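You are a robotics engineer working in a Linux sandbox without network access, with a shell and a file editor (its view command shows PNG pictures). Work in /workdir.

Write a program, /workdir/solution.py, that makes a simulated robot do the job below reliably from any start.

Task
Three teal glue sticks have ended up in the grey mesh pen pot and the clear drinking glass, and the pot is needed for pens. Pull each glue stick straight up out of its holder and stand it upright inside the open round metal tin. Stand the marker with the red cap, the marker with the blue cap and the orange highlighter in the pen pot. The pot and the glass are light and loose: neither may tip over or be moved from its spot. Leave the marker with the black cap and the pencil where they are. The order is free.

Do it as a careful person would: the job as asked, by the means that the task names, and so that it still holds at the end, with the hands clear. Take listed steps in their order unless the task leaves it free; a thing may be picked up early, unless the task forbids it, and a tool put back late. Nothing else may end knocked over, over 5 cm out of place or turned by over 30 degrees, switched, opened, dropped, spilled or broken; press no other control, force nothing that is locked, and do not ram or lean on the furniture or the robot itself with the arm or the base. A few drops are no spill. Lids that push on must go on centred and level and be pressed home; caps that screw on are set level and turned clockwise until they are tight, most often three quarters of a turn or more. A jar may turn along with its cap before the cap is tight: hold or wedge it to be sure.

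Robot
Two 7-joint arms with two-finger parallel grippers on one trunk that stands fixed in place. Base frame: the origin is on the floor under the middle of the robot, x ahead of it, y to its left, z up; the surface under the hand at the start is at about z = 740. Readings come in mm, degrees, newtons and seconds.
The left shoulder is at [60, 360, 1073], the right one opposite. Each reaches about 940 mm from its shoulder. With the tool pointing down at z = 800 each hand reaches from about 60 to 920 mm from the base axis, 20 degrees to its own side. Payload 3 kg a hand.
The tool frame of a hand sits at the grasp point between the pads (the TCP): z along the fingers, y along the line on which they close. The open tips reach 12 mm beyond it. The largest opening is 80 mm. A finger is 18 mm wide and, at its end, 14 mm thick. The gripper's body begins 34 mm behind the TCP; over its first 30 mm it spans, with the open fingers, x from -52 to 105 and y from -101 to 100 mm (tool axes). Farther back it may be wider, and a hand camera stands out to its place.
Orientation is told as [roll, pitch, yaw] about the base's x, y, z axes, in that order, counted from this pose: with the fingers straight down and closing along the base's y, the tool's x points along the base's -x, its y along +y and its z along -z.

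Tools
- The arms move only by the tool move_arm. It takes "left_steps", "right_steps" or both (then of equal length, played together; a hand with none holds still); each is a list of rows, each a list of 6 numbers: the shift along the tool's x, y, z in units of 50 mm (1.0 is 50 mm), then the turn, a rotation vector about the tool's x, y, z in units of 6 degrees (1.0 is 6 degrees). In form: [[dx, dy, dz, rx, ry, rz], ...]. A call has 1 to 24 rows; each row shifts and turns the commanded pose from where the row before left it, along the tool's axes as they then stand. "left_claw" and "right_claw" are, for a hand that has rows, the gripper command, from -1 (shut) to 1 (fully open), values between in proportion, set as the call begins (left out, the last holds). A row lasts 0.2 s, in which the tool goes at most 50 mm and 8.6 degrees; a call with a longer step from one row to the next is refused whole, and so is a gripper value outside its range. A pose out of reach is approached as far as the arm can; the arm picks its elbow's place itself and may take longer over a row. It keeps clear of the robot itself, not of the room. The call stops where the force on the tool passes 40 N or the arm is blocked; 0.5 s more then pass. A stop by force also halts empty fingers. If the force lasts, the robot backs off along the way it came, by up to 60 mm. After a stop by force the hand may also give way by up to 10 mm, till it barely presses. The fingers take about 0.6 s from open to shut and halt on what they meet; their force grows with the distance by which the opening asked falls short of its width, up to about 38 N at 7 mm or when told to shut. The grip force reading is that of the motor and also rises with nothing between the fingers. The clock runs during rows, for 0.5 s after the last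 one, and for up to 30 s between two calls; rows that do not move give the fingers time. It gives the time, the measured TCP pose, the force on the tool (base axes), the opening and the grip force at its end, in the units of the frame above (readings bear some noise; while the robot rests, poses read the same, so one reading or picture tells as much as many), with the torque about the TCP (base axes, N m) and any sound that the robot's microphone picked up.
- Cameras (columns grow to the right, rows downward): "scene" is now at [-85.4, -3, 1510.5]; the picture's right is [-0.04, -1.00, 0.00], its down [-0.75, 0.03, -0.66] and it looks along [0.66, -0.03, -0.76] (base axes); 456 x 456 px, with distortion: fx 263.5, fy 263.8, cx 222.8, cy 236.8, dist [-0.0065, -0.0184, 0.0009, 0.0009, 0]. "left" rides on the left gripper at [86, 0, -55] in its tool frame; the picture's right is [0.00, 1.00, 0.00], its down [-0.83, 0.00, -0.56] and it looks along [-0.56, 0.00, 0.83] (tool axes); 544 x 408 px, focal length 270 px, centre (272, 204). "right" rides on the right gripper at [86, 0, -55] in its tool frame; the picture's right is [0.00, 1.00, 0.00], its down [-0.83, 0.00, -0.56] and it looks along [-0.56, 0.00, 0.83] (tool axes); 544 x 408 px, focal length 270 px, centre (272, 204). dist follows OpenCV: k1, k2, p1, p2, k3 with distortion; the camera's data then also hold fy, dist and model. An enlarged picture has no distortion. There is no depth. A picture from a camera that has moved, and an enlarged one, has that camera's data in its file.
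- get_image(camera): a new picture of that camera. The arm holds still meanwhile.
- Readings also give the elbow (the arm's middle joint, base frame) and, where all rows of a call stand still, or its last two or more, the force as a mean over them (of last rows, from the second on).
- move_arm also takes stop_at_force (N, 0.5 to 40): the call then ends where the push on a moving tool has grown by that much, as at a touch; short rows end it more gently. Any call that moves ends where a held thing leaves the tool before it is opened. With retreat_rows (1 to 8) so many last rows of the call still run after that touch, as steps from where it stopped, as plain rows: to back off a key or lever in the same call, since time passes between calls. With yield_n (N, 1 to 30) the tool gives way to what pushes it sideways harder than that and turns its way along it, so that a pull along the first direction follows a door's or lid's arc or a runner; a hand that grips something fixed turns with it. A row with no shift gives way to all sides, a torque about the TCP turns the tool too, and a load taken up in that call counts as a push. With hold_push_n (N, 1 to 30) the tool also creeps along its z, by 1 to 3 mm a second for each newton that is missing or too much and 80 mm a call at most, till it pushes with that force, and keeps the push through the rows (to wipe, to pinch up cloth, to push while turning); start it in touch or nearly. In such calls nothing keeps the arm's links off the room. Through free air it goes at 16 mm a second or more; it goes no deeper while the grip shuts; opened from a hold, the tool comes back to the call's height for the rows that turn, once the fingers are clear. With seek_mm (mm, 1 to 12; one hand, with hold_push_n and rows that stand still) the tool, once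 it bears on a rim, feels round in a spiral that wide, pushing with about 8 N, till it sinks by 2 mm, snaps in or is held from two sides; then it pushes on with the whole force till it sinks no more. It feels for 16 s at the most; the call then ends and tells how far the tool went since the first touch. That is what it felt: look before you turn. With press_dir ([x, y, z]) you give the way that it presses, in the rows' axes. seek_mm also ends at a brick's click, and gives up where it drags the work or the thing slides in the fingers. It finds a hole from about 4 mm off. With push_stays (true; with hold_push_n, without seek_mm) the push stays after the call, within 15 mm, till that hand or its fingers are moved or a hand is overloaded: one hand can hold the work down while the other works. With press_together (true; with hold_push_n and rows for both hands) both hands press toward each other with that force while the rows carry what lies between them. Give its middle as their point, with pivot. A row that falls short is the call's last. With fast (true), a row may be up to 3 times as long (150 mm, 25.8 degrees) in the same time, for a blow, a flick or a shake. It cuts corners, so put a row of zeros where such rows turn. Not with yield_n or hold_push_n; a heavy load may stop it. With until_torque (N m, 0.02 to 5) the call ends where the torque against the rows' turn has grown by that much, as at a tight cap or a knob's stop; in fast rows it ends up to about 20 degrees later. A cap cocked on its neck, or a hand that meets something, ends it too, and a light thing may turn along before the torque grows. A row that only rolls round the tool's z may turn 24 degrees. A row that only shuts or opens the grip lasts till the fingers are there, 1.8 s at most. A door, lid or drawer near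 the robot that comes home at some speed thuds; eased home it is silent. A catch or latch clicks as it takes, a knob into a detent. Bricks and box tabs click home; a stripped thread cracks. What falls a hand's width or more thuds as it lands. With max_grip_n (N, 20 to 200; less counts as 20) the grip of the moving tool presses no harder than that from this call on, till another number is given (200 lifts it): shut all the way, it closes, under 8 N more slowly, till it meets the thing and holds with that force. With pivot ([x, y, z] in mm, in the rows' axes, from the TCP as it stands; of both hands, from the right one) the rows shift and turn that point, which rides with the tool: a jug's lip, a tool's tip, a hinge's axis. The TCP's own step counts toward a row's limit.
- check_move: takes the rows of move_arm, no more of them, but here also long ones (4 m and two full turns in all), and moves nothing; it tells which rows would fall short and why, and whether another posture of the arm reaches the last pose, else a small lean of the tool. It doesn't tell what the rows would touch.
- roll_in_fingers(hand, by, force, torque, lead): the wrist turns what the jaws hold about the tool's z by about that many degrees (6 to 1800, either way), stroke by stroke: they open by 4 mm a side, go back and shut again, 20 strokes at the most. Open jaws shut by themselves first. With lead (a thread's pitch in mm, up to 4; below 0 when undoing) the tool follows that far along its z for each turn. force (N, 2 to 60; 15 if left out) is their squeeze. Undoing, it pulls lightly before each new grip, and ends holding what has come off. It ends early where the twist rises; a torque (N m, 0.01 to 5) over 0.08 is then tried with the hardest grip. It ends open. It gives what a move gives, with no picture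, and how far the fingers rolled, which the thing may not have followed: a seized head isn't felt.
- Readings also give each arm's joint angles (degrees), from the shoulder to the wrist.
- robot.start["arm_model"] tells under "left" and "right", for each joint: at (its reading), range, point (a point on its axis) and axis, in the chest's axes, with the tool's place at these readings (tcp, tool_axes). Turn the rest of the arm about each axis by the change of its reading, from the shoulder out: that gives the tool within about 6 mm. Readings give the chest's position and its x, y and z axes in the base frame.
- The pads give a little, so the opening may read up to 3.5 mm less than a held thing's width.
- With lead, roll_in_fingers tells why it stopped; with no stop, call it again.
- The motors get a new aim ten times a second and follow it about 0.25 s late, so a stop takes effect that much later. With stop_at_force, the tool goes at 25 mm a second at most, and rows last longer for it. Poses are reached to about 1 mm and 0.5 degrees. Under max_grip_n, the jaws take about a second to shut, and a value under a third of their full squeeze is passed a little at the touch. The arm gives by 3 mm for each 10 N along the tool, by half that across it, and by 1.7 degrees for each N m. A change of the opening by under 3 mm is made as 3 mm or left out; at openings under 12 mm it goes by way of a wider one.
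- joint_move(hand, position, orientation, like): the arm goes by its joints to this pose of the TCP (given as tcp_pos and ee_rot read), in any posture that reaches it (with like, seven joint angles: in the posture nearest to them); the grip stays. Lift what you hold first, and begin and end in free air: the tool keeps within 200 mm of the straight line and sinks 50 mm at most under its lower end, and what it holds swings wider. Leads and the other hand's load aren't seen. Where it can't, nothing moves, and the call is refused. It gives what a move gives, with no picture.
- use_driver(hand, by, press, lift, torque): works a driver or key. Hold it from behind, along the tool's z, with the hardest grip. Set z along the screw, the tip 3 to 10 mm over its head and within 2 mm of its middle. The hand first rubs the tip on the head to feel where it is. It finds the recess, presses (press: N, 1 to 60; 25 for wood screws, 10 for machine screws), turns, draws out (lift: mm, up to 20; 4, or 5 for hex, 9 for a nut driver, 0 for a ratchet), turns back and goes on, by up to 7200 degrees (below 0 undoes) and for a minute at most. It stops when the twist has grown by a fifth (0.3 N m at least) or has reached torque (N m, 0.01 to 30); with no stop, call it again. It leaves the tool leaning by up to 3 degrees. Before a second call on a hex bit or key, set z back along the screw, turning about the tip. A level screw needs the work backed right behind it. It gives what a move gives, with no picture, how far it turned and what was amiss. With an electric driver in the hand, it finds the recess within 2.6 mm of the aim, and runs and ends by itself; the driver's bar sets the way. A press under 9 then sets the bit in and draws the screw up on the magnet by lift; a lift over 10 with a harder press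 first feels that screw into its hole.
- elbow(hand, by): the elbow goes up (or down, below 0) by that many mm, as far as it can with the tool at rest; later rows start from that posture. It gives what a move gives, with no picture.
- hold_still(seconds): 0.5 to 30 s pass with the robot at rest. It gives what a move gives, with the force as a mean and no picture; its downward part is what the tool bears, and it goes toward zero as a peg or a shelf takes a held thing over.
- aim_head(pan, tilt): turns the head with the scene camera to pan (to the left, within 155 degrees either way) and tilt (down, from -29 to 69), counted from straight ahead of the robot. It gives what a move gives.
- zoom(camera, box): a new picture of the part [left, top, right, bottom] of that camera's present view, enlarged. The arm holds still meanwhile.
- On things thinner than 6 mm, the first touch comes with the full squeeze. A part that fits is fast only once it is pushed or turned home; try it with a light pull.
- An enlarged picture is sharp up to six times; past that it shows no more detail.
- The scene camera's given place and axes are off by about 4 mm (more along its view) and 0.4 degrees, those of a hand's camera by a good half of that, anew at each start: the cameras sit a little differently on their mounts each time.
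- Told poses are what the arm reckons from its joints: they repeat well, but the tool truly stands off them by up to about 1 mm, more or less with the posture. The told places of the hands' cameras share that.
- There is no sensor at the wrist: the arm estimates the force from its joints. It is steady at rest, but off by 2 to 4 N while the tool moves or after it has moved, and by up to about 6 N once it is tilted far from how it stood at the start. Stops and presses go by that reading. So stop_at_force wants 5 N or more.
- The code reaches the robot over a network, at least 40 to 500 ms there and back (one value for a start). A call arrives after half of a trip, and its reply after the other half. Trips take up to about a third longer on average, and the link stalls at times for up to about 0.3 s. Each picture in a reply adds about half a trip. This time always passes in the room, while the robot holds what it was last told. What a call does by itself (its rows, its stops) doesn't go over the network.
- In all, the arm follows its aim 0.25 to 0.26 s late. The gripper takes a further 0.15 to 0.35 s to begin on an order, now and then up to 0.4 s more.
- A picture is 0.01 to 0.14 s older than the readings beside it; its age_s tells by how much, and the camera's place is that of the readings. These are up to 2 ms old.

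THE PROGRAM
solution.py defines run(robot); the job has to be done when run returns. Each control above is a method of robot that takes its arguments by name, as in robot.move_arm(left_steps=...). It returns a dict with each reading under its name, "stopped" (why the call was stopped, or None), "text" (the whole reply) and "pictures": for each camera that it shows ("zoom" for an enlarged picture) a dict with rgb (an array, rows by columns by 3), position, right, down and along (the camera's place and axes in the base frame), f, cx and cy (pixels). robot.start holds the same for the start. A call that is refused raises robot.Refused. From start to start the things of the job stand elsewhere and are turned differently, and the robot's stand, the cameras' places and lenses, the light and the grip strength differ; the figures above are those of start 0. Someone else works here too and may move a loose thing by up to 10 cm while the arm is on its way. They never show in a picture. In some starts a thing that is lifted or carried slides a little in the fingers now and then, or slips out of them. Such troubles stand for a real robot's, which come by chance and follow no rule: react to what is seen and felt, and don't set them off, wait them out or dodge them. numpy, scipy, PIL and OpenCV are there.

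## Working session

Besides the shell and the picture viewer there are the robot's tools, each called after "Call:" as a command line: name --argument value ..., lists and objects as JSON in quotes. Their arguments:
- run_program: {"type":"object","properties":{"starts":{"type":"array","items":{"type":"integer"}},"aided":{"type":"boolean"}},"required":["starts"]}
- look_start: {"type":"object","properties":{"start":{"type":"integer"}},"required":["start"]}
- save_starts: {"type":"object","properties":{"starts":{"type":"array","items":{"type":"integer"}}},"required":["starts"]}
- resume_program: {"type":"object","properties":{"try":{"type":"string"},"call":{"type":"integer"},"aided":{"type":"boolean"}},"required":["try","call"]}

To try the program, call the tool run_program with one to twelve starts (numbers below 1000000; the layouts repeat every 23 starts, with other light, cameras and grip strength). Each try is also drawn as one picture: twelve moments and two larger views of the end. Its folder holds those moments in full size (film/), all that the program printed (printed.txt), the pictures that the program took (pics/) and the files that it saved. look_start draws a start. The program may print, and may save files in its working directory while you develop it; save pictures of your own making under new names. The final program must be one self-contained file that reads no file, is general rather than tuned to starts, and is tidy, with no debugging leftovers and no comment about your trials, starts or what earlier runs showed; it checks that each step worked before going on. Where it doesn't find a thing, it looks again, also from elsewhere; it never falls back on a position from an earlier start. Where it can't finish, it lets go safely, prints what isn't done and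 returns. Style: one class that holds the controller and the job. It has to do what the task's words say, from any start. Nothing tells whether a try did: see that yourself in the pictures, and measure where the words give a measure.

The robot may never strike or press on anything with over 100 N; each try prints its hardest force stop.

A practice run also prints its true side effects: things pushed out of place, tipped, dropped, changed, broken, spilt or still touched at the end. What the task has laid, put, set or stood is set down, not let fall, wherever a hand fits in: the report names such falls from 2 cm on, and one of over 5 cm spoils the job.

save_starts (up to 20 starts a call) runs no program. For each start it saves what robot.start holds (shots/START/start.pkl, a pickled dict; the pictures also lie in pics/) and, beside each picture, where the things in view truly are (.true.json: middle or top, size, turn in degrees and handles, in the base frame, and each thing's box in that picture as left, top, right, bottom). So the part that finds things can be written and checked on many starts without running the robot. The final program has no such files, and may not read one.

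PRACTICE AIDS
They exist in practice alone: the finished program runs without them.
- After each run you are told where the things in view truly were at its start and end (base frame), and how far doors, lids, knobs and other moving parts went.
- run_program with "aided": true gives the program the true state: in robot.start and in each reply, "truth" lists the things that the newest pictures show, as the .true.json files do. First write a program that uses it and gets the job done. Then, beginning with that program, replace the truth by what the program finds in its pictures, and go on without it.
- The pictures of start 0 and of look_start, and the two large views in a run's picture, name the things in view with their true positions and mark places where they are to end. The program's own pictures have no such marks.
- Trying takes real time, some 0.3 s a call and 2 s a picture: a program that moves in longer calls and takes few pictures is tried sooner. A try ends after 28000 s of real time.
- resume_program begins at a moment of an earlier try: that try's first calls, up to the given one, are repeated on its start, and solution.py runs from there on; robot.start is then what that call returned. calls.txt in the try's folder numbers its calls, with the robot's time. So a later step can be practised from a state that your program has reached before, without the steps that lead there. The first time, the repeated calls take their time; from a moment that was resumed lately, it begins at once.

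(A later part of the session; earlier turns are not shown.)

```bash
cd /workdir/dev; sed -n 1,480p main.py
```

```text
"""Stand the glue sticks in the tin and the three pens in the pen pot.

Lengths are in mm and angles in degrees. Glue sticks and pens are "rods": banded
cylinders whose outlines are fitted to the pictures of the hand cameras. The pot,
the glass and the tin are "holders". A hand's pose is (position, yaw, pitch); its
fingers always close along a level line.
"""
from itertools import cycle, product
from types import SimpleNamespace as Record

import cv2
import numpy as np
from scipy.ndimage import maximum_filter1d
from scipy.spatial.transform import Rotation

UP = np.array([0.0, 0.0, 1.0])
DESK = 740.0
DESK_RGB = np.array([184.0, 160.0, 102.0])      # the desk top in neutral light
WORK_AREA = np.array([[380, -620], [1080, 680]])  # the part of the desk that is mapped
CELL = 2                                        # mm per cell of that map
CLUTTER_TOP = DESK + 200                        # dark, bulky things are taken to be this tall

SIDE = {"left": 1, "right": -1}
OTHER = {"left": "right", "right": "left"}
SHOULDER = np.array([60.0, 360.0, 1073.0])      # the left one; the right one is mirrored
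UPPER_ARM, FOREARM = 326.6, 392.8
WRIST = np.array([88.0, 207.0])                 # the wrist lies so far beside and behind the TCP
REACH = 705.0                                   # from the shoulder to the wrist
WRIST_TURN = (-200, 112)                        # range of the last joint
PARKING = np.array([480.0, 390.0, 1100.0])      # where the left hand waits
PLAIN_POSTURE = [4, -23, 0, 120, 0, 80, 0]      # joint angles with the elbow up
CAMERA_PLACE = np.array([86.0, 0.0, -55.0])     # tool frame
CAMERA_AXES = np.array([[0, -0.827, -0.5625], [1, 0, 0], [0, -0.5625, 0.827]])
PICTURE = np.array([544, 408])
PAD = np.array([0.0, 0.0, 3.0])                 # middle of the finger pads, tool frame
FINGERTIP = 12.0                                # so far the fingers reach beyond the TCP
TOUCH = 6.0                                     # N
HOVER = 55.0                                    # height over a grasp for the last look
HEADROOM = 30.0                                 # a carried rod passes things by so much
DETOUR = 14.0                                   # cost of laying a rod down to take it anew
ROUNDS = 30                                     # so often the job is taken up again
# The hands' places for the wide views: x, outer y, inner y, z. One set is used after another.
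VANTAGES = [(500, 330, 110, 1080), (580, 400, 130, 1090), (440, 300, 90, 1050)]
# Pairs of directions in which to look into a holder; later ones show what the first one hides.
LOOKS = [(-55, 55), (0, 75), (-80, -25)]

# Rods are stood on a ring round the middle, by choice at the bearings of the slots, one after
# another. A holder counts as seen from a score of "sure" on.
HOLDERS = {
    "tin": Record(bore=76.0, radius=80.0, height=70.0, floor=4.0, sure=0.35,
                  ring=33.0, slots=(0, 120, 240)),
    "pot": Record(bore=36.6, radius=40.0, height=98.0, floor=4.0, sure=0.28,
                  ring=21.5, slots=(245, 5, 125)),
    "glass": Record(bore=35.5, radius=39.5, height=92.0, floor=12.0, sure=0.15),
}
# A band is (from, to, radius, coloured or white), counted from the tail to the cap's end.
MARKER = dict(length=135.0, radius=8.7, tip=7.0, grip=19.0, count=1, home="pot",
              bands=[(0, 8, 8.4, True), (8, 87.5, 8.4, False), (90, 135, 8.5, True)])
RODS = {
    "glue stick": Record(colour="teal", length=97.0, radius=12.3, tip=10.6, grip=13.0, count=3,
                         home="tin", bands=[(0, 59, 12.0, False), (59, 97, 11.8, True)]),
    "red marker": Record(colour="red", **MARKER),
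    "blue marker": Record(colour="blue", **MARKER),
    "highlighter": Record(colour="orange", length=122.0, radius=8.3, tip=6.6, grip=10.0, count=1,
                          home="pot", bands=[(0, 8.5, 8.0, False), (8.5, 78.3, 8.0, True),
                                             (81, 122, 8.3, True)]),
}


def unit(vectors):
    return vectors / np.maximum(np.linalg.norm(vectors, axis=-1, keepdims=True), 1e-9)


def ramp(values, low, high):
    return np.clip((values - low) / (high - low), 0, 1)


def heading(degrees):
    """Level unit vectors at these bearings."""
    angle = np.radians(degrees)
    return np.stack([np.cos(angle), np.sin(angle), 0 * angle], -1)


def bearing(vector):
    return np.degrees(np.arctan2(vector[1], vector[0]))


def tool_axes(yaw, pitch, roll=0.0):
    """The tool's axes as columns, in the base frame."""
    angles = np.stack(np.broadcast_arrays(roll, pitch, yaw), -1)
    return Rotation.from_euler("xyz", angles, degrees=True).as_matrix() * [-1, 1, -1]


def altered(record, **changes):
    return Record(**{**vars(record), **changes})


def corner_distance(a, b):
    """Signed distance from a shape, given the distances beyond two of its square faces."""
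    return np.hypot(np.maximum(a, 0), np.maximum(b, 0)) + np.minimum(np.maximum(a, b), 0)


def cylinder_points(start, end, radius):
    """Points on the two end circles of a cylinder."""
    axis = unit(end - start)
    u = unit(np.cross(axis, np.eye(3)[np.argmin(abs(axis))]))
    ring = radius * heading(np.arange(0, 360, 20.0)) @ np.array([u, np.cross(axis, u), axis])
    return np.concatenate([start + ring, end + ring])


def finger_points(opening):
    """Points on the fingers at one opening or several, as [..., finger, point, xyz] in the tool frame."""
    sections = [(12, 6.5, 0, 14.1), (9, 8.75, 0, 14.1), (5, 8.75, 0, 14.1), (0, 8.75, 0, 14.1),
                (-5, 8.75, 0, 14.1), (-7, 9, 7, 16.8), (-9, 9.3, 9, 19.5), (-14, 9.6, 11, 22),
                (-19, 10, 12, 24), (-24, 10.5, 11, 25), (-30, 10.5, 11, 25)]
    finger = np.array([(x, y, z) for z, half, inner, outer in sections
                       for x in (-half, 0, half) for y in np.linspace(inner, outer, 6)])
    finger = finger + np.multiply.outer(opening, [[0, 0.5, 0]])
    return np.stack([finger, finger * [1, -1, 1]], -3)


def hand_spheres():
    """Rows of (x, y, z, radius) that enclose the hand behind the fingers, with a margin."""
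    body = [(x, y, z, 18) for x in (-11, 11) for y in range(-90, 91, 15) for z in (-47, -67, -87)]
    box = [(-38, y, z, 20) for y in (-5, 5) for z in (-58, -70)]
    camera = [(90, 0, -65, 27), (60, 0, -82, 15), (35, 0, -95, 15)]
    flange = [(0, 0, z, 55) for z in (-130, -170, -210, -250)]
    lugs = [(0, y, -125, 33) for y in (-75, 75)]
    return np.array(body + box + camera + flange + lugs, float)


def arm_shape(hand, positions, axes):
    """The wrist's place, distance from the shoulder, bend and turn at tool poses, elbow up."""
    shoulder, along = SHOULDER * [1, SIDE[hand], 1], axes[..., 2]
    flange = positions - WRIST[1] * along
    forearm = unit(flange - shoulder)
    for _ in range(3):
        wrist = flange - WRIST[0] * unit(forearm - (forearm * along).sum(-1, keepdims=True) * along)
        length = np.linalg.norm(wrist - shoulder, axis=-1, keepdims=True)
        cosine = (FOREARM ** 2 + length ** 2 - UPPER_ARM ** 2) / (2 * FOREARM * length)
        dip = np.arccos(np.minimum(cosine, 1)) + 0.21 - np.arcsin((wrist - shoulder)[..., 2:] / length)
        forearm = unit((wrist - shoulder) * [1, 1, 0]) * np.cos(dip) - UP * np.sin(dip)
    x, y, z = np.moveaxis((forearm[..., None] * axes).sum(-2), -1, 0)
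    return Record(wrist=wrist, length=length[..., 0], bend=np.degrees(np.arccos(np.clip(z, -1, 1))),
                  turn=SIDE[hand] * np.degrees(np.arctan2(-y, -x)))


def within_reach(hand, position, yaw=0.0):
    """A pose with the fingers down that the arm can take, as near as may be to this one."""
    outward = unit((position - SHOULDER * [1, SIDE[hand], 1]) * [1, 1, 0])
    places = position - np.arange(0, 300, 5.0)[:, None] * outward
    place = places[np.argmax(arm_shape(hand, places, tool_axes(0, 0)).length < REACH - 20)]
    turn = np.clip(SIDE[hand] * (yaw - bearing(outward)), WRIST_TURN[0] + 5, WRIST_TURN[1] - 5)
    return place, bearing(outward) + SIDE[hand] * turn, 0.0


class DeskJob:
    """The controller, the things as last seen, and the job."""

    def __init__(self, robot):
        self.robot = robot
        self.state = robot.start
        self.random = np.random.default_rng(0)
        self.aim = {}        # hand -> commanded pose
        self.cameras = {}    # hand -> colour gains and error of its place
        self.holders = {}    # name -> holder, once found
        self.rods = []       # the rods that rest somewhere
        self.held = None     # the rod in a hand, in that tool's frame
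        self.desk = None     # map of the desk: distances from its edge and from clutter
        self.outlines = {}
        self.vantages = cycle(VANTAGES)
        self.placed = {name: [] for name in RODS}   # where rods were set down in their holders
        self.failures = []   # the names of rods, once for each failed try at moving one
        self.start_poses = {hand: self.measured(hand) for hand in SIDE}
        for hand in SIDE:
            self.adopt_pose(hand)

    # ------------------------------------------------------------------ motion

    def measured(self, hand):
        roll, pitch, yaw = self.state[hand + "_ee_rot"]
        return np.array(self.state[hand + "_tcp_pos"], float), tool_axes(yaw, pitch, roll)

    def opening(self, hand):
        return self.state[hand + "_grip_width"]

    def holds(self, hand):
        return self.held is not None and self.held.hand == hand

    def adopt_pose(self, hand):
        """Take the measured pose as the commanded one, keeping count of whole turns."""
        position, axes = self.measured(hand)
        _, pitch, yaw = self.state[hand + "_ee_rot"]
        if hand in self.aim:
            yaw += 360 * round((self.aim[hand].yaw - yaw) / 360)
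        self.aim[hand] = Record(position=position, axes=axes, yaw=yaw, pitch=pitch)

    def plan_rows(self, hand, goals, step, turn):
        """Rows from the commanded pose through the goals, each with the pose it leads to."""
        last, plan = self.aim[hand], []
        for position, yaw, pitch in goals:
            start = np.array([*last.position, last.yaw, last.pitch])
            change = np.array([*position, yaw, pitch]) - start
            count = max(np.linalg.norm(change[:3]) / step, np.linalg.norm(change[3:]) / turn, 1)
            for part in np.linspace(0, 1, int(np.ceil(count)) + 1)[1:]:
                pose = start + part * change
                aim = Record(position=pose[:3], axes=tool_axes(*pose[3:]), yaw=pose[3], pitch=pose[4])
                shift = (aim.position - last.position) @ last.axes
                twist = Rotation.from_matrix(last.axes.T @ aim.axes).as_rotvec(degrees=True)
                plan.append(([*(shift / 50).tolist(), *(twist / 6).tolist()], aim))
                last = aim
        return plan

    def command(self, hand, rows, **options):
        """Run rows; notices when the held rod is gone."""
        self.state = self.robot.move_arm(**{hand + "_steps": rows}, **options)
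        held = self.held
        if held and self.opening(held.hand) < held.kind.radius:
            self.held = None
            self.adopt_pose(hand)
            raise RuntimeError(f"the {held.name} left the fingers")

    def miss(self, hand, aim):
        """How far the hand is from a pose, counting a turn by the way of a point 70 mm off."""
        position, axes = self.measured(hand)
        return np.linalg.norm(aim.position - position) + 50 * np.linalg.norm(aim.axes - axes)

    def move(self, hand, goals, speed=None, guard=None):
        """Go through the goals. With a guard (N), returns False where a touch ends the move."""
        step, turn = (24, 6) if self.holds(hand) else (44, 7.5)
        plan = self.plan_rows(hand, goals, speed * 0.2 if speed else step, turn)
        plan.append(([0.0] * 6, plan[-1][1]))
        options = {"stop_at_force": guard} if guard else {}
        for first in range(0, len(plan), 24):
            rows, aims = zip(*plan[first:first + 24])
            self.command(hand, list(rows), **options)
            stopped = self.state["stopped"]
            if stopped or self.miss(hand, aims[-1]) > 11:
                self.aim[hand] = min((self.aim[hand], *aims), key=lambda aim: self.miss(hand, aim))
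                self.adopt_pose(hand)
                if stopped and guard:
                    return False
                raise RuntimeError(f"the {hand} hand fell short: {stopped or 'out of reach'}")
            self.aim[hand] = aims[-1]
            if self.miss(hand, aims[-1]) > 4 and not guard:
                self.correct(hand, 1)
        return True

    def shift(self, hand, position, **options):
        """Go straight to a position without turning."""
        aim = self.aim[hand]
        return self.move(hand, [(position, aim.yaw, aim.pitch)], **options)

    def correct(self, hand, turn):
        """Work off most of the way from the measured to the commanded position, and so much of the turn."""
        aim, (position, axes) = self.aim[hand], self.measured(hand)
        shift = 0.8 * (aim.position - position) @ axes
        twist = turn * Rotation.from_matrix(axes.T @ aim.axes).as_rotvec(degrees=True)
        self.command(hand, [[*(shift / 50).tolist(), *np.clip(twist / 6, -0.8, 0.8).tolist()], [0] * 6])

    def settle(self, hand):
        """Bring the hand to its commanded position as exactly as may be."""
        for _ in range(3):
            error = self.aim[hand].position - self.measured(hand)[0]
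            if np.linalg.norm(error[:2]) < 0.55 and abs(error[2]) < 0.9:
                break
            self.correct(hand, 0)

    def set_opening(self, hand, width):
        """Small changes go by way of a wider opening, as the gripper would skip them."""
        change = abs(width - self.opening(hand))
        for aim in [] if change < 0.7 else [width] if change > 4 else [width + 9, width]:
            self.command(hand, [[0] * 6], **{hand + "_claw": min(aim / 40 - 1, 1.0)})

    def cruise_height(self, hand, goal):
        """TCP height at which the hand and what it holds pass over all things to a goal."""
        tops = [DESK + (140 if any(map(self.missing, RODS)) else 110)]
        tops += [end[2] for rod in self.rods for end in self.ends(rod)]
        way = np.linspace(self.aim[hand].position, goal, 8)
        if self.desk and self.map_value("clutter", way).min() < 130:
            tops.append(CLUTTER_TOP)
        if self.holds(hand):
            return max(tops) + 20 + max(np.linalg.norm(end) for end in self.ends(self.held))
        return max(tops) + 85

    def carry_heights(self, hand, poses):
        """For poses (x, y, yaw, pitch), the heights above which the hand and its rod are in the clear."""
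        rod = np.column_stack([np.linspace(*self.ends(self.held), 10), np.full(10, self.held.kind.radius)])
        heights = np.arange(DESK, CLUTTER_TOP + 170, 10)
        positions = np.array([(x, y, z) for x, y in poses[:, :2] for z in heights])
        axes = np.repeat(tool_axes(*poses[:, 2:].T), len(heights), 0)
        spheres = np.vstack([hand_spheres(), rod])
        tight = self.body_gap(hand, positions, axes, spheres, self.rods, margin=13 - HEADROOM) < HEADROOM
        tight |= (arm_shape(hand, positions, axes).bend < 16) & (positions[:, 2] < CLUTTER_TOP)
        return (tight.reshape(len(poses), -1) * heights).max(1) + 10

    def lowered(self, hand, goals, last):
        """The way through these goals to the height last, but no higher than the held rod must go."""
        corners = np.array([(*position[:2], yaw, pitch) for position, yaw, pitch in goals])
        poses = [corners[0]]
        for start, end in zip(corners, corners[1:]):
            count = np.linalg.norm((end - start).reshape(2, 2), axis=1) / [24, 6]
            poses += list(np.linspace(start, end, int(np.ceil(count.max())) + 1)[1:])
        floor = self.carry_heights(hand, np.array(poses))
        floor = maximum_filter1d(floor, 3)
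        floor[[0, -1]] = np.maximum(floor[[0, -1]], [self.aim[hand].position[2], last])
        heights = np.minimum(np.maximum.accumulate(floor), np.maximum.accumulate(floor[::-1])[::-1])
        return [(np.array([x, y, z]), yaw, pitch) for (x, y, yaw, pitch), z in zip(poses, heights)]

    def route(self, hand, position, yaw, pitch):
        """Goals that lead to a pose from above; wide turns are made with the fingers down.

        A rod is first taken away from the desk's edge, and is carried low if all things are known.
        """
        aim = self.aim[hand]
        if np.linalg.norm((position - aim.position)[:2]) < 12 \
                and np.hypot(yaw - aim.yaw, pitch - aim.pitch) < 8:
            return [(position, yaw, pitch)]
        start, end = aim.position.copy(), np.array(position, float)
        height = self.cruise_height(hand, end)
        start[2], end[2] = max(start[2], height), max(end[2], height)
        goals = [(start, aim.yaw, aim.pitch)]
        low = self.holds(hand) and not any(map(self.missing, RODS))
        if low:
            ahead = start + np.arange(0, 130, 10)[:, None] * heading(0)
            start = ahead[np.argmax(np.minimum(self.map_value("edge", ahead), 120))]
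            goals.append((start, aim.yaw, aim.pitch))
        if abs(yaw - aim.yaw) > 40:
            goals += [within_reach(hand, start + part * (end - start), turn)
                      for part, turn in ((0.1, aim.yaw), (0.8, yaw))]
        goals.append((end, yaw, pitch))
        return (self.lowered(hand, goals, position[2]) if low else goals) + [(position, yaw, pitch)]

    def travel(self, hand, position, yaw=0.0, pitch=0.0):
        self.move(hand, self.route(hand, np.array(position, float), yaw, pitch))

    def rise(self, hand):
        """Go straight up to the cruise height."""
        position = self.aim[hand].position
        lift = self.cruise_height(hand, position) - position[2]
        if lift > 1:
            self.shift(hand, position + lift * UP, speed=80)

    def feel_down(self, hand, position):
        """Go straight down to a position. Returns False at a touch that a slow second try confirms."""
        while not self.shift(hand, position, speed=100, guard=TOUCH):
            probe = np.append(position[:2], max(position[2], self.aim[hand].position[2] - 8))
            if not self.shift(hand, probe, speed=8, guard=TOUCH + 2):
                return False
        return True

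    def lower(self, hand, position, beyond=0.0):
        """Feel down to a position, or by so much beyond it. Returns the height left at a touch."""
        self.settle(hand)
        if self.feel_down(hand, position + 5 * UP):
            self.settle(hand)
            self.shift(hand, position - beyond * UP, speed=6, guard=TOUCH)
        return self.measured(hand)[0][2] - position[2]

    def drag(self, hand, stroke):
        """Move the hand by a level stroke while it presses lightly on what lies under the fingertips."""
        aim = self.aim[hand]
        plan = self.plan_rows(hand, [(aim.position + stroke, aim.yaw, aim.pitch)], 6, 6)
        self.command(hand, [[0] * 6] * 3 + [row for row, _ in plan], hold_push_n=4,
                     press_dir=(-UP @ aim.axes).tolist(), stop_at_force=15)
        self.adopt_pose(hand)

    def twisted(self, hand):
        """Whether the arm has wound away from its plain posture."""
        angles = self.state[hand + "_joint angles"]
        return abs(angles[2]) > 35 or abs(angles[4]) > 90 or angles[5] < 10

    def parked(self, hand):
        return np.linalg.norm(self.aim[hand].position - PARKING * [1, SIDE[hand], 1]) < 10

    def park(self, hand):
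        """Take a hand to its own side, with the arm in its plain posture."""
        position = PARKING * [1, SIDE[hand], 1]
        if not self.parked(hand):
            try:
                self.travel(hand, position)
            except RuntimeError:
                if self.aim[hand].position[2] < self.cruise_height(hand, position) + 20:
                    raise
        if self.twisted(hand) or not self.parked(hand):
            self.state = self.robot.joint_move(hand=hand, position=position.tolist(),
                                               orientation=[0, 0, 0], like=PLAIN_POSTURE)
            del self.aim[hand]
            self.adopt_pose(hand)

    def make_room_for(self, hand):
        if not self.parked(OTHER[hand]):
            self.park(OTHER[hand])

    def reaches(self, hand, goals):
        goals = goals[:-3:len(goals) // 12 + 1] + goals[-3:]
        rows = [row for row, _ in self.plan_rows(hand, goals, 250, 60)]
        try:
            return "fall short" not in self.robot.check_move(**{hand + "_steps": rows})["text"]
        except self.robot.Refused:
            return False

    # ---------------------------------------------------------------- pictures

    @staticmethod
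    def project(view, points):
        """Pixel columns and rows of points in the base frame."""
        local = (points - view.position) @ view.axes
        scale = view.f / np.maximum(local[..., 2], 1.0)
        return view.cx - 0.5 + scale * local[..., 0], view.cy - 0.5 + scale * local[..., 1]

    def sample(self, view, image, points):
        """The image's values at a two-dimensional array of points; zero outside the picture."""
        u, v = self.project(view, points)
        return cv2.remap(image, u.astype(np.float32), v.astype(np.float32), cv2.INTER_LINEAR)

    @staticmethod
    def camera_of(picture, error=(0, 0, 0)):
        axes = np.column_stack([picture["right"], picture["down"], picture["along"]])
        return Record(position=picture["position"] + axes @ CAMERA_AXES.T @ error, axes=axes,
                      f=picture["f"], cx=picture["cx"], cy=picture["cy"])

    def climb(self, score, start, spread, rounds=12, size=120):
        """Search for the best score around a start by drawing ever closer samples."""
        best, middle = np.array(start, float), np.array(start, float)
        scale = np.diag(np.array(spread, float))
        for _ in range(rounds):
            trials = middle + self.random.standard_normal((size, len(scale))) @ scale
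            trials[0] = best
            scores = score(trials)
            elite = trials[np.argsort(-scores)[:size // 8]]
            best, middle = elite[0], elite.mean(0)
            scale = np.vstack([1.1 * (elite - middle) / np.sqrt(len(elite)),
                               0.35 * np.diag(np.linalg.norm(scale, axis=0))])
        return best, scores.max()

    def place_error(self, picture, pose):
        """How far a hand camera sits off its told place, from where it sees the open fingers.

        The black pads meet the grey fingers along two edges that show before any background.
        """
        grey = cv2.GaussianBlur(picture["rgb"].astype(np.float32).mean(2), (0, 0), 0.7)
        along = np.linspace(0, 1, 12)[:, None]
        edges = np.concatenate([[8.75, 49.6, -4] + along * [0, 0, 11],
                                [-6.5, 48.3, -5.5] + along * [13.5, 0, 0]])
        edges = np.concatenate([edges, edges * [1, -1, 1]])
        outward = np.sign(edges[:, 1:2]) * [0, 1, 0]
        view, (position, axes) = self.camera_of(picture), pose

        def contrast(errors, width):
            dark, light = (self.sample(view, grey, position + (points - errors[:, None]) @ axes.T)
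                           for points in (edges - width * outward, edges + width * outward))
            return np.maximum(light - dark, -20).mean(1)

        grid = np.array(list(product(np.arange(-9.0, 9.5), repeat=3)))
        start = grid[np.argmax(contrast(grid, 1.0))]
        return self.climb(lambda errors: contrast(errors, 0.4), start, [0.7] * 3)[0]

    def calibrate(self, hand, shots):
        """Learn a camera's place from the fingers, and its colour cast from the desk top."""
        pixels = np.concatenate([picture["rgb"][:270].reshape(-1, 3) for picture, _ in shots]) + 4.0
        yellow = np.log(pixels[:, 1] / pixels[:, 2])
        bright = pixels[:, 1] > 0.7 * np.percentile(pixels[:, 1], 80)
        desk = pixels[bright & (abs(yellow - np.median(yellow[bright])) < 0.12)]
        self.cameras[hand] = Record(gain=(DESK_RGB / np.median(desk, 0)).astype(np.float32),
                                    error=np.median([self.place_error(*shot) for shot in shots], 0))

    def make_view(self, hand, picture, pose, opening):
        """Turn a picture into maps of how strongly each pixel shows each colour."""
        camera = self.cameras[hand]
        view = self.camera_of(picture, camera.error)
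        blur = 0.6 if view.f < 400 else 1.1
        rgb = (cv2.GaussianBlur(picture["rgb"].astype(np.float32), (0, 0), blur) + 4) * camera.gain
        red, blue = np.log(rgb[..., 0] / rgb[..., 1]), np.log(rgb[..., 2] / rgb[..., 1])
        view.light = np.log(rgb[..., 1] / np.float32(DESK_RGB[1]))
        view.tones = np.dstack([view.light, red, blue])
        view.grey = ramp(np.hypot(red, blue), 0.42, 0.08)
        view.maps = {
            "teal": ramp(-red, 0.04, 0.26) * ramp(blue + 0.1 * red, 0.2, 0.08) * ramp(blue, -0.5, -0.3),
            "blue": ramp(blue, 0.08, 0.34) * ramp(blue + 0.6 * red, -0.1, 0.05),
```

```bash
cd /workdir/dev; sed -n 480,940p main.py
```

```text
            "blue": ramp(blue, 0.08, 0.34) * ramp(blue + 0.6 * red, -0.1, 0.05),
            "red": ramp(red, 0.25, 0.65) * ramp(blue + 0.25 * red, -0.25, -0.05),
            "orange": ramp(red, 0.24, 0.45) * ramp(-blue, 0.15, 0.3),
            "white": view.grey * ramp(view.light, -1.5, -0.7),
            "desk": ramp(np.hypot(red - 0.14, blue + 0.45), 0.22, 0.12) * ramp(view.light, -1.3, -1),
        }
        view.seen = np.ones_like(red)
        self.hide_fingers(view, pose, opening)
        return view

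    def hide(self, view, points):
        """Leave out the part of a view that a convex body covers."""
        hull = cv2.convexHull(np.column_stack(self.project(view, points)).astype(np.int32))
        cv2.fillConvexPoly(view.seen, hull, 0.0)

    def hide_fingers(self, view, pose, opening):
        for finger in finger_points(opening):
            self.hide(view, pose[0] + finger @ pose[1].T)

    def without(self, views, rods):
        """Copies of the views that leave out these rods' colour and the pot's near rim."""
        views = [altered(view, seen=view.seen.copy()) for view in views]
        pot = self.holders["pot"]
        rim = np.append(pot.centre, DESK + pot.height - 2.5)
        for view in views:
            arc = rim + 38 * heading(bearing(view.position - rim) + np.arange(-70, 71, 14))
            for start, end in zip(arc, arc[1:]):
                self.hide(view, cylinder_points(start, end, 3.2))
            for rod in rods:
                for start, stop, radius, coloured in rod.kind.bands:
                    if coloured:
                        self.hide(view, cylinder_points(rod.tail + start * rod.axis,
                                                        rod.tail + stop * rod.axis, radius + 1))
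        return views

    def shoot(self, hand, points=None):
        """A picture from a hand's camera, enlarged round the points if any are given."""
        if points is None:
            return self.robot.get_image(camera=hand)["pictures"][hand]
        position, axes = self.measured(hand)
        wide = self.robot.start["pictures"][hand]
        camera = Record(position=position + axes @ CAMERA_PLACE, axes=axes @ CAMERA_AXES,
                        f=wide["f"], cx=wide["cx"], cy=wide["cy"])
        pixels = np.column_stack(self.project(camera, points))
        low = np.clip(pixels.min(0) - 12, 0, PICTURE - 90)
        high = np.clip(pixels.max(0) + 12, low + 90, PICTURE)
        box = [int(value) for value in (*low, *high)]
        return self.robot.zoom(camera=hand, box=box)["pictures"]["zoom"]

    def snap(self, hand, points=None):
        """A view of the room from a hand's camera, leaving out what the hand holds."""
        view = self.make_view(hand, self.shoot(hand, points), self.measured(hand), self.opening(hand))
        if self.holds(hand):
            self.hide(view, cylinder_points(*self.ends(self.carried()), self.held.kind.radius + 3))
        return view

    # ----------------------------------------------------------------- holders

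    def holder_score(self, name, views, centres, width):
        """How well the views show this holder's edges at each of the centres."""
        shape = HOLDERS[name]
        top, radius, inset = DESK + shape.height, shape.radius, min(width, 1.5)
        # Angle from the far side, then radius and height of a point on it and of one beside it.
        if name == "pot":
            pairs = [(a, radius - inset, top, radius + width, top) for a in range(-105, 106, 7)]
            pairs += [(a, 39 - width, DESK, 39 + width, DESK) for a in range(120, 241, 12)]
        elif name == "tin":
            pairs = [(a, 79.5 - width, top, 79.5 + width, top) for a in range(0, 360, 9)]
        else:
            pairs = [(a, 38.3, top - 0.7, 38.3 + side * (1.2 + width), top - 0.7)
                     for a in range(0, 360, 12) for side in (-1, 1)]
        angle, *rings = np.array(pairs, float).T
        total = weight = 0
        for view in views:
            away = centres[:, :2] - view.position[:2]
            spokes = heading(np.degrees(np.arctan2(away[:, 1:], away[:, :1])) + angle)
            image = np.dstack([view.grey, view.light, view.seen])
            on, off = (self.sample(view, image, centres[:, None] + spokes * r[:, None] + z[:, None] * UP)
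                       for r, z in (rings[:2], rings[2:]))
            darker = (off[..., 1] - on[..., 1]) / 0.6
            if name == "glass":
                contrast = np.clip(darker, -1, 1)
            else:
                contrast = np.maximum(on[..., 0] - off[..., 0],
                                      np.clip(darker, -1, 1) * on[..., 0] * off[..., 0])
            seen = on[..., 2] * off[..., 2]
            total, weight = total + (contrast * seen).sum(1), weight + seen.sum(1)
        return total / np.maximum(weight, len(pairs) * min(len(views), 1.5))

    def fit_holder(self, name, views, low, high):
        """The best place for a holder within a rectangle, and its score."""
        grid = np.array([(x, y, 0.0) for x in np.arange(low[0], high[0], 4.0)
                         for y in np.arange(low[1], high[1], 4.0)])
        grid = grid[self.map_value("edge", grid) > HOLDERS[name].radius - 20]
        for other in self.holders.values():
            if other.name != name:
                gap = np.linalg.norm(grid[:, :2] - other.centre, axis=1) - other.radius
                grid = grid[gap > HOLDERS[name].radius - 12]
        if not len(grid):
            return None, 0.0
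        scores = np.concatenate([self.holder_score(name, views, part, 3.5)
                                 for part in np.array_split(grid, len(grid) // 4000 + 1)])
        widths = (1.5, 3.0) if views[0].f < 300 else (0.6, 1.5)

        def score(centres):
            return np.mean([self.holder_score(name, views, centres, w) for w in widths], 0)

        fits = [self.climb(score, start, [2.5, 2.5, 0], 8, 48)
                for start in grid[np.argsort(-scores)[:3]]]
        centre, quality = max(fits, key=lambda fit: fit[1])
        return centre[:2], quality

    def set_holder(self, name, centre):
        """Note a holder's place; what stands in it moves along."""
        if name in self.holders:
            for rod in self.contents(name):
                rod.tail[:2] += centre - self.holders[name].centre
        self.holders[name] = Record(name=name, centre=centre, **vars(HOLDERS[name]))

    def refit_holder(self, name, views):
        """Measure a holder again near its noted place. Returns how far it lay off."""
        old = self.holders[name].centre
        centre, quality = self.fit_holder(name, views, old - 14, old + 16)
        if quality < HOLDERS[name].sure + 0.1:
            raise RuntimeError(f"the {name} is not where it was")
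        self.set_holder(name, centre)
        return np.linalg.norm(centre - old)

    def holder_points(self, name):
        holder = self.holders[name]
        foot = np.append(holder.centre, DESK)
        top = max([DESK + 110] + [end[2] for rod in self.contents(name) for end in self.ends(rod)])
        return cylinder_points(foot, np.append(holder.centre, top), holder.radius + 4)

    # -------------------------------------------------------------------- rods

    @staticmethod
    def ends(rod):
        return rod.tail, rod.tail + rod.kind.length * rod.axis

    def foot(self, rod):
        return min(self.ends(rod), key=lambda end: end[2])

    def carried(self, pose=None):
        """The held rod in the base frame, with the hand where it is or in this pose."""
        held = self.held
        position, axes = pose or self.measured(held.hand)
        return Record(name=held.name, kind=held.kind, tail=position + axes @ held.tail,
                      axis=axes @ held.axis)

    def holder_of(self, rod):
        """Name of the holder in which a rod rests, or None."""
        for name, holder in self.holders.items():
            if np.linalg.norm(self.foot(rod)[:2] - holder.centre) < holder.radius:
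                return name
        return None

    def contents(self, name):
        return [rod for rod in self.rods if self.holder_of(rod) == name]

    def missing(self, name):
        held = [self.held] if self.held else []
        return RODS[name].count - sum(rod.name == name for rod in self.rods + held)

    def outline(self, name, width):
        """Pairs of points just inside and outside the edges of a rod's bands.

        Rows: length and radius of the inner point, the same of the outer one, angle round
        the axis from the side facing the camera, the end that the pair lies on (or 0),
        and its weights for the rod's colour and for white.
        """
        if (name, width) not in self.outlines:
            kind, rows = RODS[name], []
            for start, stop, radius, coloured in kind.bands:
                weights, inset = (1, 0) if coloured else (0, 0.6), min(width, (stop - start) / 2)
                count = int(np.ceil((stop - start) / (7 if coloured else 11)))
                for s, angle in product(np.linspace(start, stop - 3, 2 * count + 1)[1::2], (-90, 90)):
                    rows.append((s, radius - width, s, radius + width, angle, 0, *weights))
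                for s, way in ((start, -1), (stop, 1)):
                    if s in (0, kind.length):
                        r = kind.tip if way > 0 else radius
                        rows += [(s - way * inset, r - width, s + way * width, r + width, angle, way,
                                  *weights) for angle in (-60, -30, 0, 30, 60)]
                    elif coloured:
                        rows += [(s - way * inset, radius, s + way * inset, radius, angle, 0, *weights)
                                 for angle in (-45, 0, 45)]
            self.outlines[name, width] = np.array(rows, np.float32)
        return self.outlines[name, width]

    def edge_samples(self, kind, rows, view, image, tails, axes):
        """The image's values just inside and just outside the outlines of rods in these poses."""
        angle, end = np.radians(rows[:, 4]), rows[:, 5]
        to_camera = view.position - tails
        along = (to_camera * axes).sum(1, keepdims=True)
        facing = unit(to_camera - along * axes)
        beyond = end * (along - (end > 0) * kind.length) > 0   # then the far arc is the edge
        spokes = (np.where(beyond, -1, 1) * np.cos(angle))[..., None] * facing[:, None] \
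            + np.sin(angle)[:, None] * np.cross(axes, facing)[:, None]
        return [self.sample(view, image, tails[:, None] + s[:, None] * axes[:, None] + r[:, None] * spokes)
                for s, r in (rows[:, :2].T, rows[:, 2:4].T)]

    def rod_score(self, name, views, tails, axes, widths, hidden=0.0):
        """How well the views' colours show a rod in each of these poses: 1 is a perfect outline.

        Parts of the outline that cannot be seen score the value of hidden.
        """
        kind = RODS[name]
        rows = np.concatenate([self.outline(name, width) for width in widths])
        weights = np.tile(rows[:, 6:], (len(tails), 1, 1))
        pot, line = self.holders["pot"], tails[:, None] + rows[:, :1] * axes[:, None]
        weights[..., 1] *= (np.linalg.norm(line[..., :2] - pot.centre, axis=2) > pot.radius) \
            | (line[..., 2] > DESK + pot.height)       # white does not show against the mesh
        total = weight = 0
        for view in views:
            image = np.dstack([view.maps[kind.colour], view.maps["white"], view.seen])
            inner, outer = self.edge_samples(kind, rows, view, image, tails, axes)
            seen = inner[..., 2] * outer[..., 2]
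            total = total + (((inner - outer)[..., :2] * weights).sum(2) * seen).sum(1)
            weight = weight + (weights.sum(2) * seen).sum(1)
        whole = np.maximum(weight, weights.sum((1, 2)) * (len(views) if hidden else min(len(views), 1.5)))
        return (total + hidden * (whole - weight)) / whole

    def edge_score(self, name, view, tails, axes, widths):
        """How much a view changes across a rod's outline in these poses, in whatever way."""
        rows = np.concatenate([self.outline(name, width) for width in widths])
        inner, outer = self.edge_samples(RODS[name], rows, view, np.dstack([view.tones, view.seen]), tails, axes)
        change = np.tanh(np.linalg.norm((inner - outer)[..., :3], axis=2) / 0.4)
        return (0.3 + (change - 0.3) * inner[..., 3] * outer[..., 3]).mean(1)

    def rest(self, name, poses):
        """Tails and axes of rods that rest on the desk or on a holder's floor.

        A pose is the x and y of the middle of the cap, and a vector along the axis.
        """
        kind, axes = RODS[name], unit(poses[:, 2:])
        tails = np.column_stack([poses[:, :2], np.zeros(len(poses))]) - np.mean(kind.bands[-1][:2]) * axes
        feet = tails + kind.length * axes * (axes[:, 2:] < 0)
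        floor = np.full(len(poses), DESK)
        for holder in self.holders.values():
            floor[np.linalg.norm(feet[:, :2] - holder.centre, axis=1) < holder.radius] += holder.floor
        tails[:, 2] = floor + kind.radius * np.linalg.norm(axes[:, :2], axis=1) \
            - kind.length * np.minimum(axes[:, 2], 0)
        return tails, axes

    def rest_score(self, name, views, poses, widths, others, hidden=0.0):
        """rod_score of resting poses, less penalties for passing through things, for leaning on
        air, and for leaning so little that the rod would right itself."""
        kind = RODS[name]
        tails, axes = self.rest(name, poses)
        line = tails[:, None] + np.linspace(0.08, 0.92, 8)[:, None] * kind.length * axes[:, None]
        gaps = self.clearance(line, others) - kind.radius
        prop = np.where(axes[:, 2] > 0, gaps[:, 4:].min(1), gaps[:, :4].min(1))
        lean, tipping = np.linalg.norm(axes[:, :2], axis=1), 2 * kind.tip / kind.length
        leaning = ramp(lean, 0.02, 0.08) * ramp(abs(axes[:, 2]), 0.08, 0.2)
        return self.rod_score(name, views, tails, axes, widths, hidden) \
            - 0.04 * np.maximum(-4 - gaps.min(1), 0) \
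            - leaning * (0.15 * ramp(prop, 3, 8) + 0.1 * ramp(lean, tipping, 0.7 * tipping))

    def fit_rod(self, name, views, pose, spread, others):
        """Refine a resting pose. The rod is taken as upright or level unless it clearly leans."""
        widths = (1.5, 4.0) if views[0].f < 300 else (0.6, 1.5, 4.0)

        def score(poses, hidden=0.3):
            return self.rest_score(name, views, poses, widths, others, hidden)

        pose, fit = self.climb(score, pose, spread)
        axis = unit(pose[2:])
        if abs(axis[2]) > 0.7:
            plain = self.climb(score, [*pose[:2], 0, 0, np.sign(axis[2])], [3, 3, 0, 0, 0], 8, 48)
        else:
            plain = self.climb(score, [*pose[:2], *axis[:2], 0], [2, 2, 0.02, 0.02, 0], 8, 64)
        poses = (plain[0] if plain[1] > fit - 0.04 else pose)[None]
        tails, axes = self.rest(name, poses)
        return Record(name=name, kind=RODS[name], tail=tails[0], axis=axes[0], quality=score(poses, 0.0)[0])

    def guess_poses(self, name, views):
        """Poses, lying, upright and leaning, that put a coloured band on a patch of that colour."""
        kind, count, guesses = RODS[name], 150, []
        middles = np.array([(start + stop) / 2 for start, stop, _, coloured in kind.bands if coloured])
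        for view in views:
            mask = (view.maps[kind.colour] * view.seen > 0.45).astype(np.uint8)
            _, labels, stats, centres = cv2.connectedComponentsWithStats(mask)
            pixel_area = (np.linalg.norm(view.position[2] - DESK) / view.f) ** 2
            for label in np.argsort(-stats[1:, 4])[:12] + 1:
                if stats[label, 4] * pixel_area < 20:
                    break
                pixels = self.random.choice(np.argwhere(labels == label)[:, ::-1], count).astype(float)
                pixels[::2] = centres[label]
                rays = np.column_stack([(pixels + 0.5 - [view.cx, view.cy]) / view.f,
                                        np.ones(count)]) @ view.axes.T
                lean = np.radians(self.random.choice([90, 90, 90, 90, 0, 0, 0, 12, 22, 32], count))
                axes = heading(self.random.uniform(0, 360, count)) * np.sin(lean)[:, None]
                axes[:, 2] = np.round(np.cos(lean), 6) * self.random.choice([-1, 1], count)
                s = self.random.choice(middles, count)
                z = DESK + 3 + kind.radius * np.sin(lean) + s * axes[:, 2] \
                    - kind.length * np.minimum(axes[:, 2], 0)
                points = view.position + rays * ((z - view.position[2]) / rays[:, 2])[:, None]
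                caps = points + (middles[-1] - s)[:, None] * axes
                guesses.append(np.column_stack([caps[:, :2], axes])[rays[:, 2] < -0.1])
        return np.concatenate(guesses) if guesses else np.zeros((0, 5))

    def find_rod(self, name, views, place):
        """The best new rod of this kind in a holder, or on the bare desk if place is None."""
        views = self.without(views, self.rods)
        poses = self.guess_poses(name, views)
        tails, axes = self.rest(name, poses)
        feet = (tails + RODS[name].length * axes * (axes[:, 2:] < 0))[:, :2]
        inside = {holder.name: np.linalg.norm(feet - holder.centre, axis=1) < holder.radius
                  for holder in self.holders.values()}
        inside[None] = ~np.any(list(inside.values()), 0) & (self.map_value("edge", feet) > -15) \
            & (feet[:, 0] < SHOULDER[0] + REACH + 160)
        poses = poses[inside[place]]
        if not len(poses):
            return None

        def score(trials):
            return self.rest_score(name, views, trials, (4.0,), self.rods)

        order = np.argsort(-np.concatenate([score(part) for part in
                                            np.array_split(poses, len(poses) // 2000 + 1)]))
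        poses, fits = poses[order], []
        while len(poses) and len(fits) < 8:
            fits.append(self.climb(score, poses[0], [5, 5, 0.1, 0.1, 0.04], 6, 80))
            poses = poses[np.linalg.norm((poses - poses[0]) * [1, 1, 40, 40, 40], axis=1) > 16]
        fits.sort(key=lambda fit: -fit[1])
        rods = [self.fit_rod(name, views, pose, [2, 2, 0.04, 0.04, 0.04], self.rods)
                for pose, _ in fits[:3]]
        return max((rod for rod in rods if self.holder_of(rod) == place),
                   key=lambda rod: rod.quality, default=None)

    def find_rods(self, views, place, sure):
        """Note the missing rods that show in a holder, or on the bare desk if place is None."""
        for name in RODS:
            while self.missing(name):
                rod = self.find_rod(name, views, place)
                if rod is None or rod.quality < sure:
                    break
                self.rods.append(rod)

    def refit_rod(self, rod, views):
        """Measure a resting rod again near its noted place."""
        others = [other for other in self.rods if other is not rod]
        cap = rod.tail + np.mean(rod.kind.bands[-1][:2]) * rod.axis
        fit = self.fit_rod(rod.name, self.without(views, others), [*cap[:2], *rod.axis],
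                           [3, 3, 0.04, 0.04, 0.02], others)
        if fit.quality < (0.28 if self.holder_of(rod) else 0.45):
            raise RuntimeError(f"the {rod.name} is not where it was")
        rod.tail, rod.axis = fit.tail, fit.axis

    def held_views(self):
        """Views of the held rod from its own hand, and from the other hand, which turns to it."""
        hand, rod = self.held.hand, self.carried()
        other, points = OTHER[hand], cylinder_points(*self.ends(rod), 45)
        position = PARKING * [1, SIDE[other], 1]
        self.travel(other, position, bearing(rod.tail - position), -28)
        views = [self.make_view(eye, self.shoot(eye, points), self.measured(eye), self.opening(eye))
                 for eye in (hand, other)]
        self.hide_fingers(views[1], self.measured(hand), self.opening(hand))
        return views

    def refit_held(self):
        """Look at how the held rod sits in the fingers. Returns how far its ends lay off."""
        held, views = self.held, self.held_views()
        position, axes = self.measured(held.hand)

        def shifted(slips):
            """Tails and axes after a turn about the pads and a slide along and across the rod."""
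            turns = Rotation.from_euler("y", slips[:, :1], degrees=True)
            along = turns.apply(held.axis)
            return PAD + turns.apply(held.tail - PAD) + slips[:, 1:2] * along \
                + slips[:, 2:3] * np.cross(along, [0, 1, 0]), along

        def score(slips, widths=(0.5, 1.5)):
            """The last two numbers of a slip let the other hand's view lie a little off."""
            tails, along = shifted(slips)
            fit = -np.abs(slips) @ [0.002, 0.002, 0.02, 0.02, 0.02]
            for view, off in zip(views, (0, slips[:, 3:] @ views[1].axes[:, :2].T)):
                pose = position + tails @ axes.T + off, along @ axes.T
                fit += self.edge_score(held.name, view, *pose, widths) \
                    + 0.6 * self.rod_score(held.name, [view], *pose, widths, 0.3)
            return fit

        grid = np.array(list(product(np.arange(-60.0, 61, 3), np.arange(-24.0, 25, 4), [0], [0], [0])))
        starts = grid[np.argmax(score(grid, (2.0, 4.0)))], np.zeros(5)
        slip, _ = max((self.climb(score, start, [2, 2, 1, 1.5, 1.5]) for start in starts),
                      key=lambda fit: fit[1])
        before = self.ends(held)
        held.tail, held.axis = (values[0] for values in shifted(slip[None]))
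        return np.linalg.norm(np.subtract(self.ends(held), before), axis=1).max()

    # --------------------------------------------------------- map of the desk

    def map_desk(self, views):
        """Map the distance from the desk's edge, and from clutter: all that never showed light."""
        xs, ys = (np.arange(low, high, CELL) for low, high in WORK_AREA.T)
        points = np.dstack([*np.meshgrid(xs, ys, indexing="ij"), np.full((len(xs), len(ys)), DESK)])
        bare, lit = (self.desk["bare"], self.desk["lit"]) if self.desk else (False, False)
        for view in views:
            layer = self.sample(view, np.dstack([view.maps["desk"], view.light, view.seen]), points)
            bare = bare | (layer[..., 0] * layer[..., 2] > 0.6)
            lit = lit | ((layer[..., 2] > 0.99) & (layer[..., 1] > -1.1))
        patches = cv2.morphologyEx(bare.astype(np.uint8), cv2.MORPH_OPEN, np.ones((7, 7)))
        _, labels, stats, _ = cv2.connectedComponentsWithStats(patches)
        top = np.zeros_like(patches)
        hull = cv2.convexHull(cv2.findNonZero((labels == 1 + np.argmax(stats[1:, 4])).astype(np.uint8)))
        cv2.fillConvexPoly(top, hull, 1)
        top = np.maximum.accumulate(top)      # the desk goes on behind what stands on it
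        clutter = cv2.morphologyEx((top & ~lit).astype(np.uint8), cv2.MORPH_OPEN, np.ones((11, 11)))
        for _ in range(13):                   # a glossy side mirrors the desk, and so shows light
            clutter = cv2.dilate(clutter, np.ones((3, 3))) & ~patches
        clutter = np.maximum.accumulate(clutter)

        def distance(mask):
            return CELL * cv2.distanceTransform(np.pad(mask, 1), cv2.DIST_L2, 5)[1:-1, 1:-1]

        self.desk = {"bare": bare, "lit": lit, "edge": distance(top) - distance(1 - top),
                     "clutter": CELL * cv2.distanceTransform(1 - clutter, cv2.DIST_L2, 5)}

    def map_value(self, layer, points):
        cells = ((points[..., :2] - WORK_AREA[0]) / CELL).astype(int)
        cells = np.clip(cells, 0, np.array(self.desk[layer].shape) - 1)
        return self.desk[layer][cells[..., 0], cells[..., 1]]

    def clearance(self, points, rods, margin=12):
        """Distance of points from the holders' walls, the given rods and a margin round the clutter."""
        z = points[..., 2]
        gap = corner_distance(self.map_value("clutter", points) - margin, z - CLUTTER_TOP)
        for holder in self.holders.values():
            radial = np.linalg.norm(points[..., :2] - holder.centre, axis=-1)
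            wall = np.maximum(holder.bore - radial, radial - holder.radius)
            gap = np.minimum(gap, corner_distance(wall, z - DESK - holder.height))
        for rod in rods:
            offset = points - np.mean(self.ends(rod), 0)
            along = offset @ rod.axis
            radial = np.linalg.norm(offset - along[..., None] * rod.axis, axis=-1)
            gap = np.minimum(gap, corner_distance(radial - rod.kind.radius,
                                                  abs(along) - rod.kind.length / 2))
        return gap

    # ----------------------------------------------------------- looking round

    def survey(self, vantage):
        """Wide views of the desk from both hands. The first ones also calibrate the cameras."""
        x, outer, inner, z = vantage
        stops = [("left", outer), ("right", -inner), ("right", -outer), ("left", inner)]
        views, shots = [], []
        self.make_room_for("left")
        for hand, y in stops:
            self.travel(hand, [x, y, z])
            if self.cameras:
                views.append(self.snap(hand))
            else:
                shots.append((hand, self.shoot(hand), self.measured(hand), self.opening(hand)))
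        for hand in SIDE if shots else ():
            start = (self.robot.start["pictures"][hand], self.start_poses[hand])
            self.calibrate(hand, [start] + [shot[1:3] for shot in shots if shot[0] == hand])
        return views + [self.make_view(*shot) for shot in shots]

    def look(self, hand, name, direction):
        """An enlarged view down into a holder, along this bearing."""
        holder, yaw = self.holders[name], direction / 2
```

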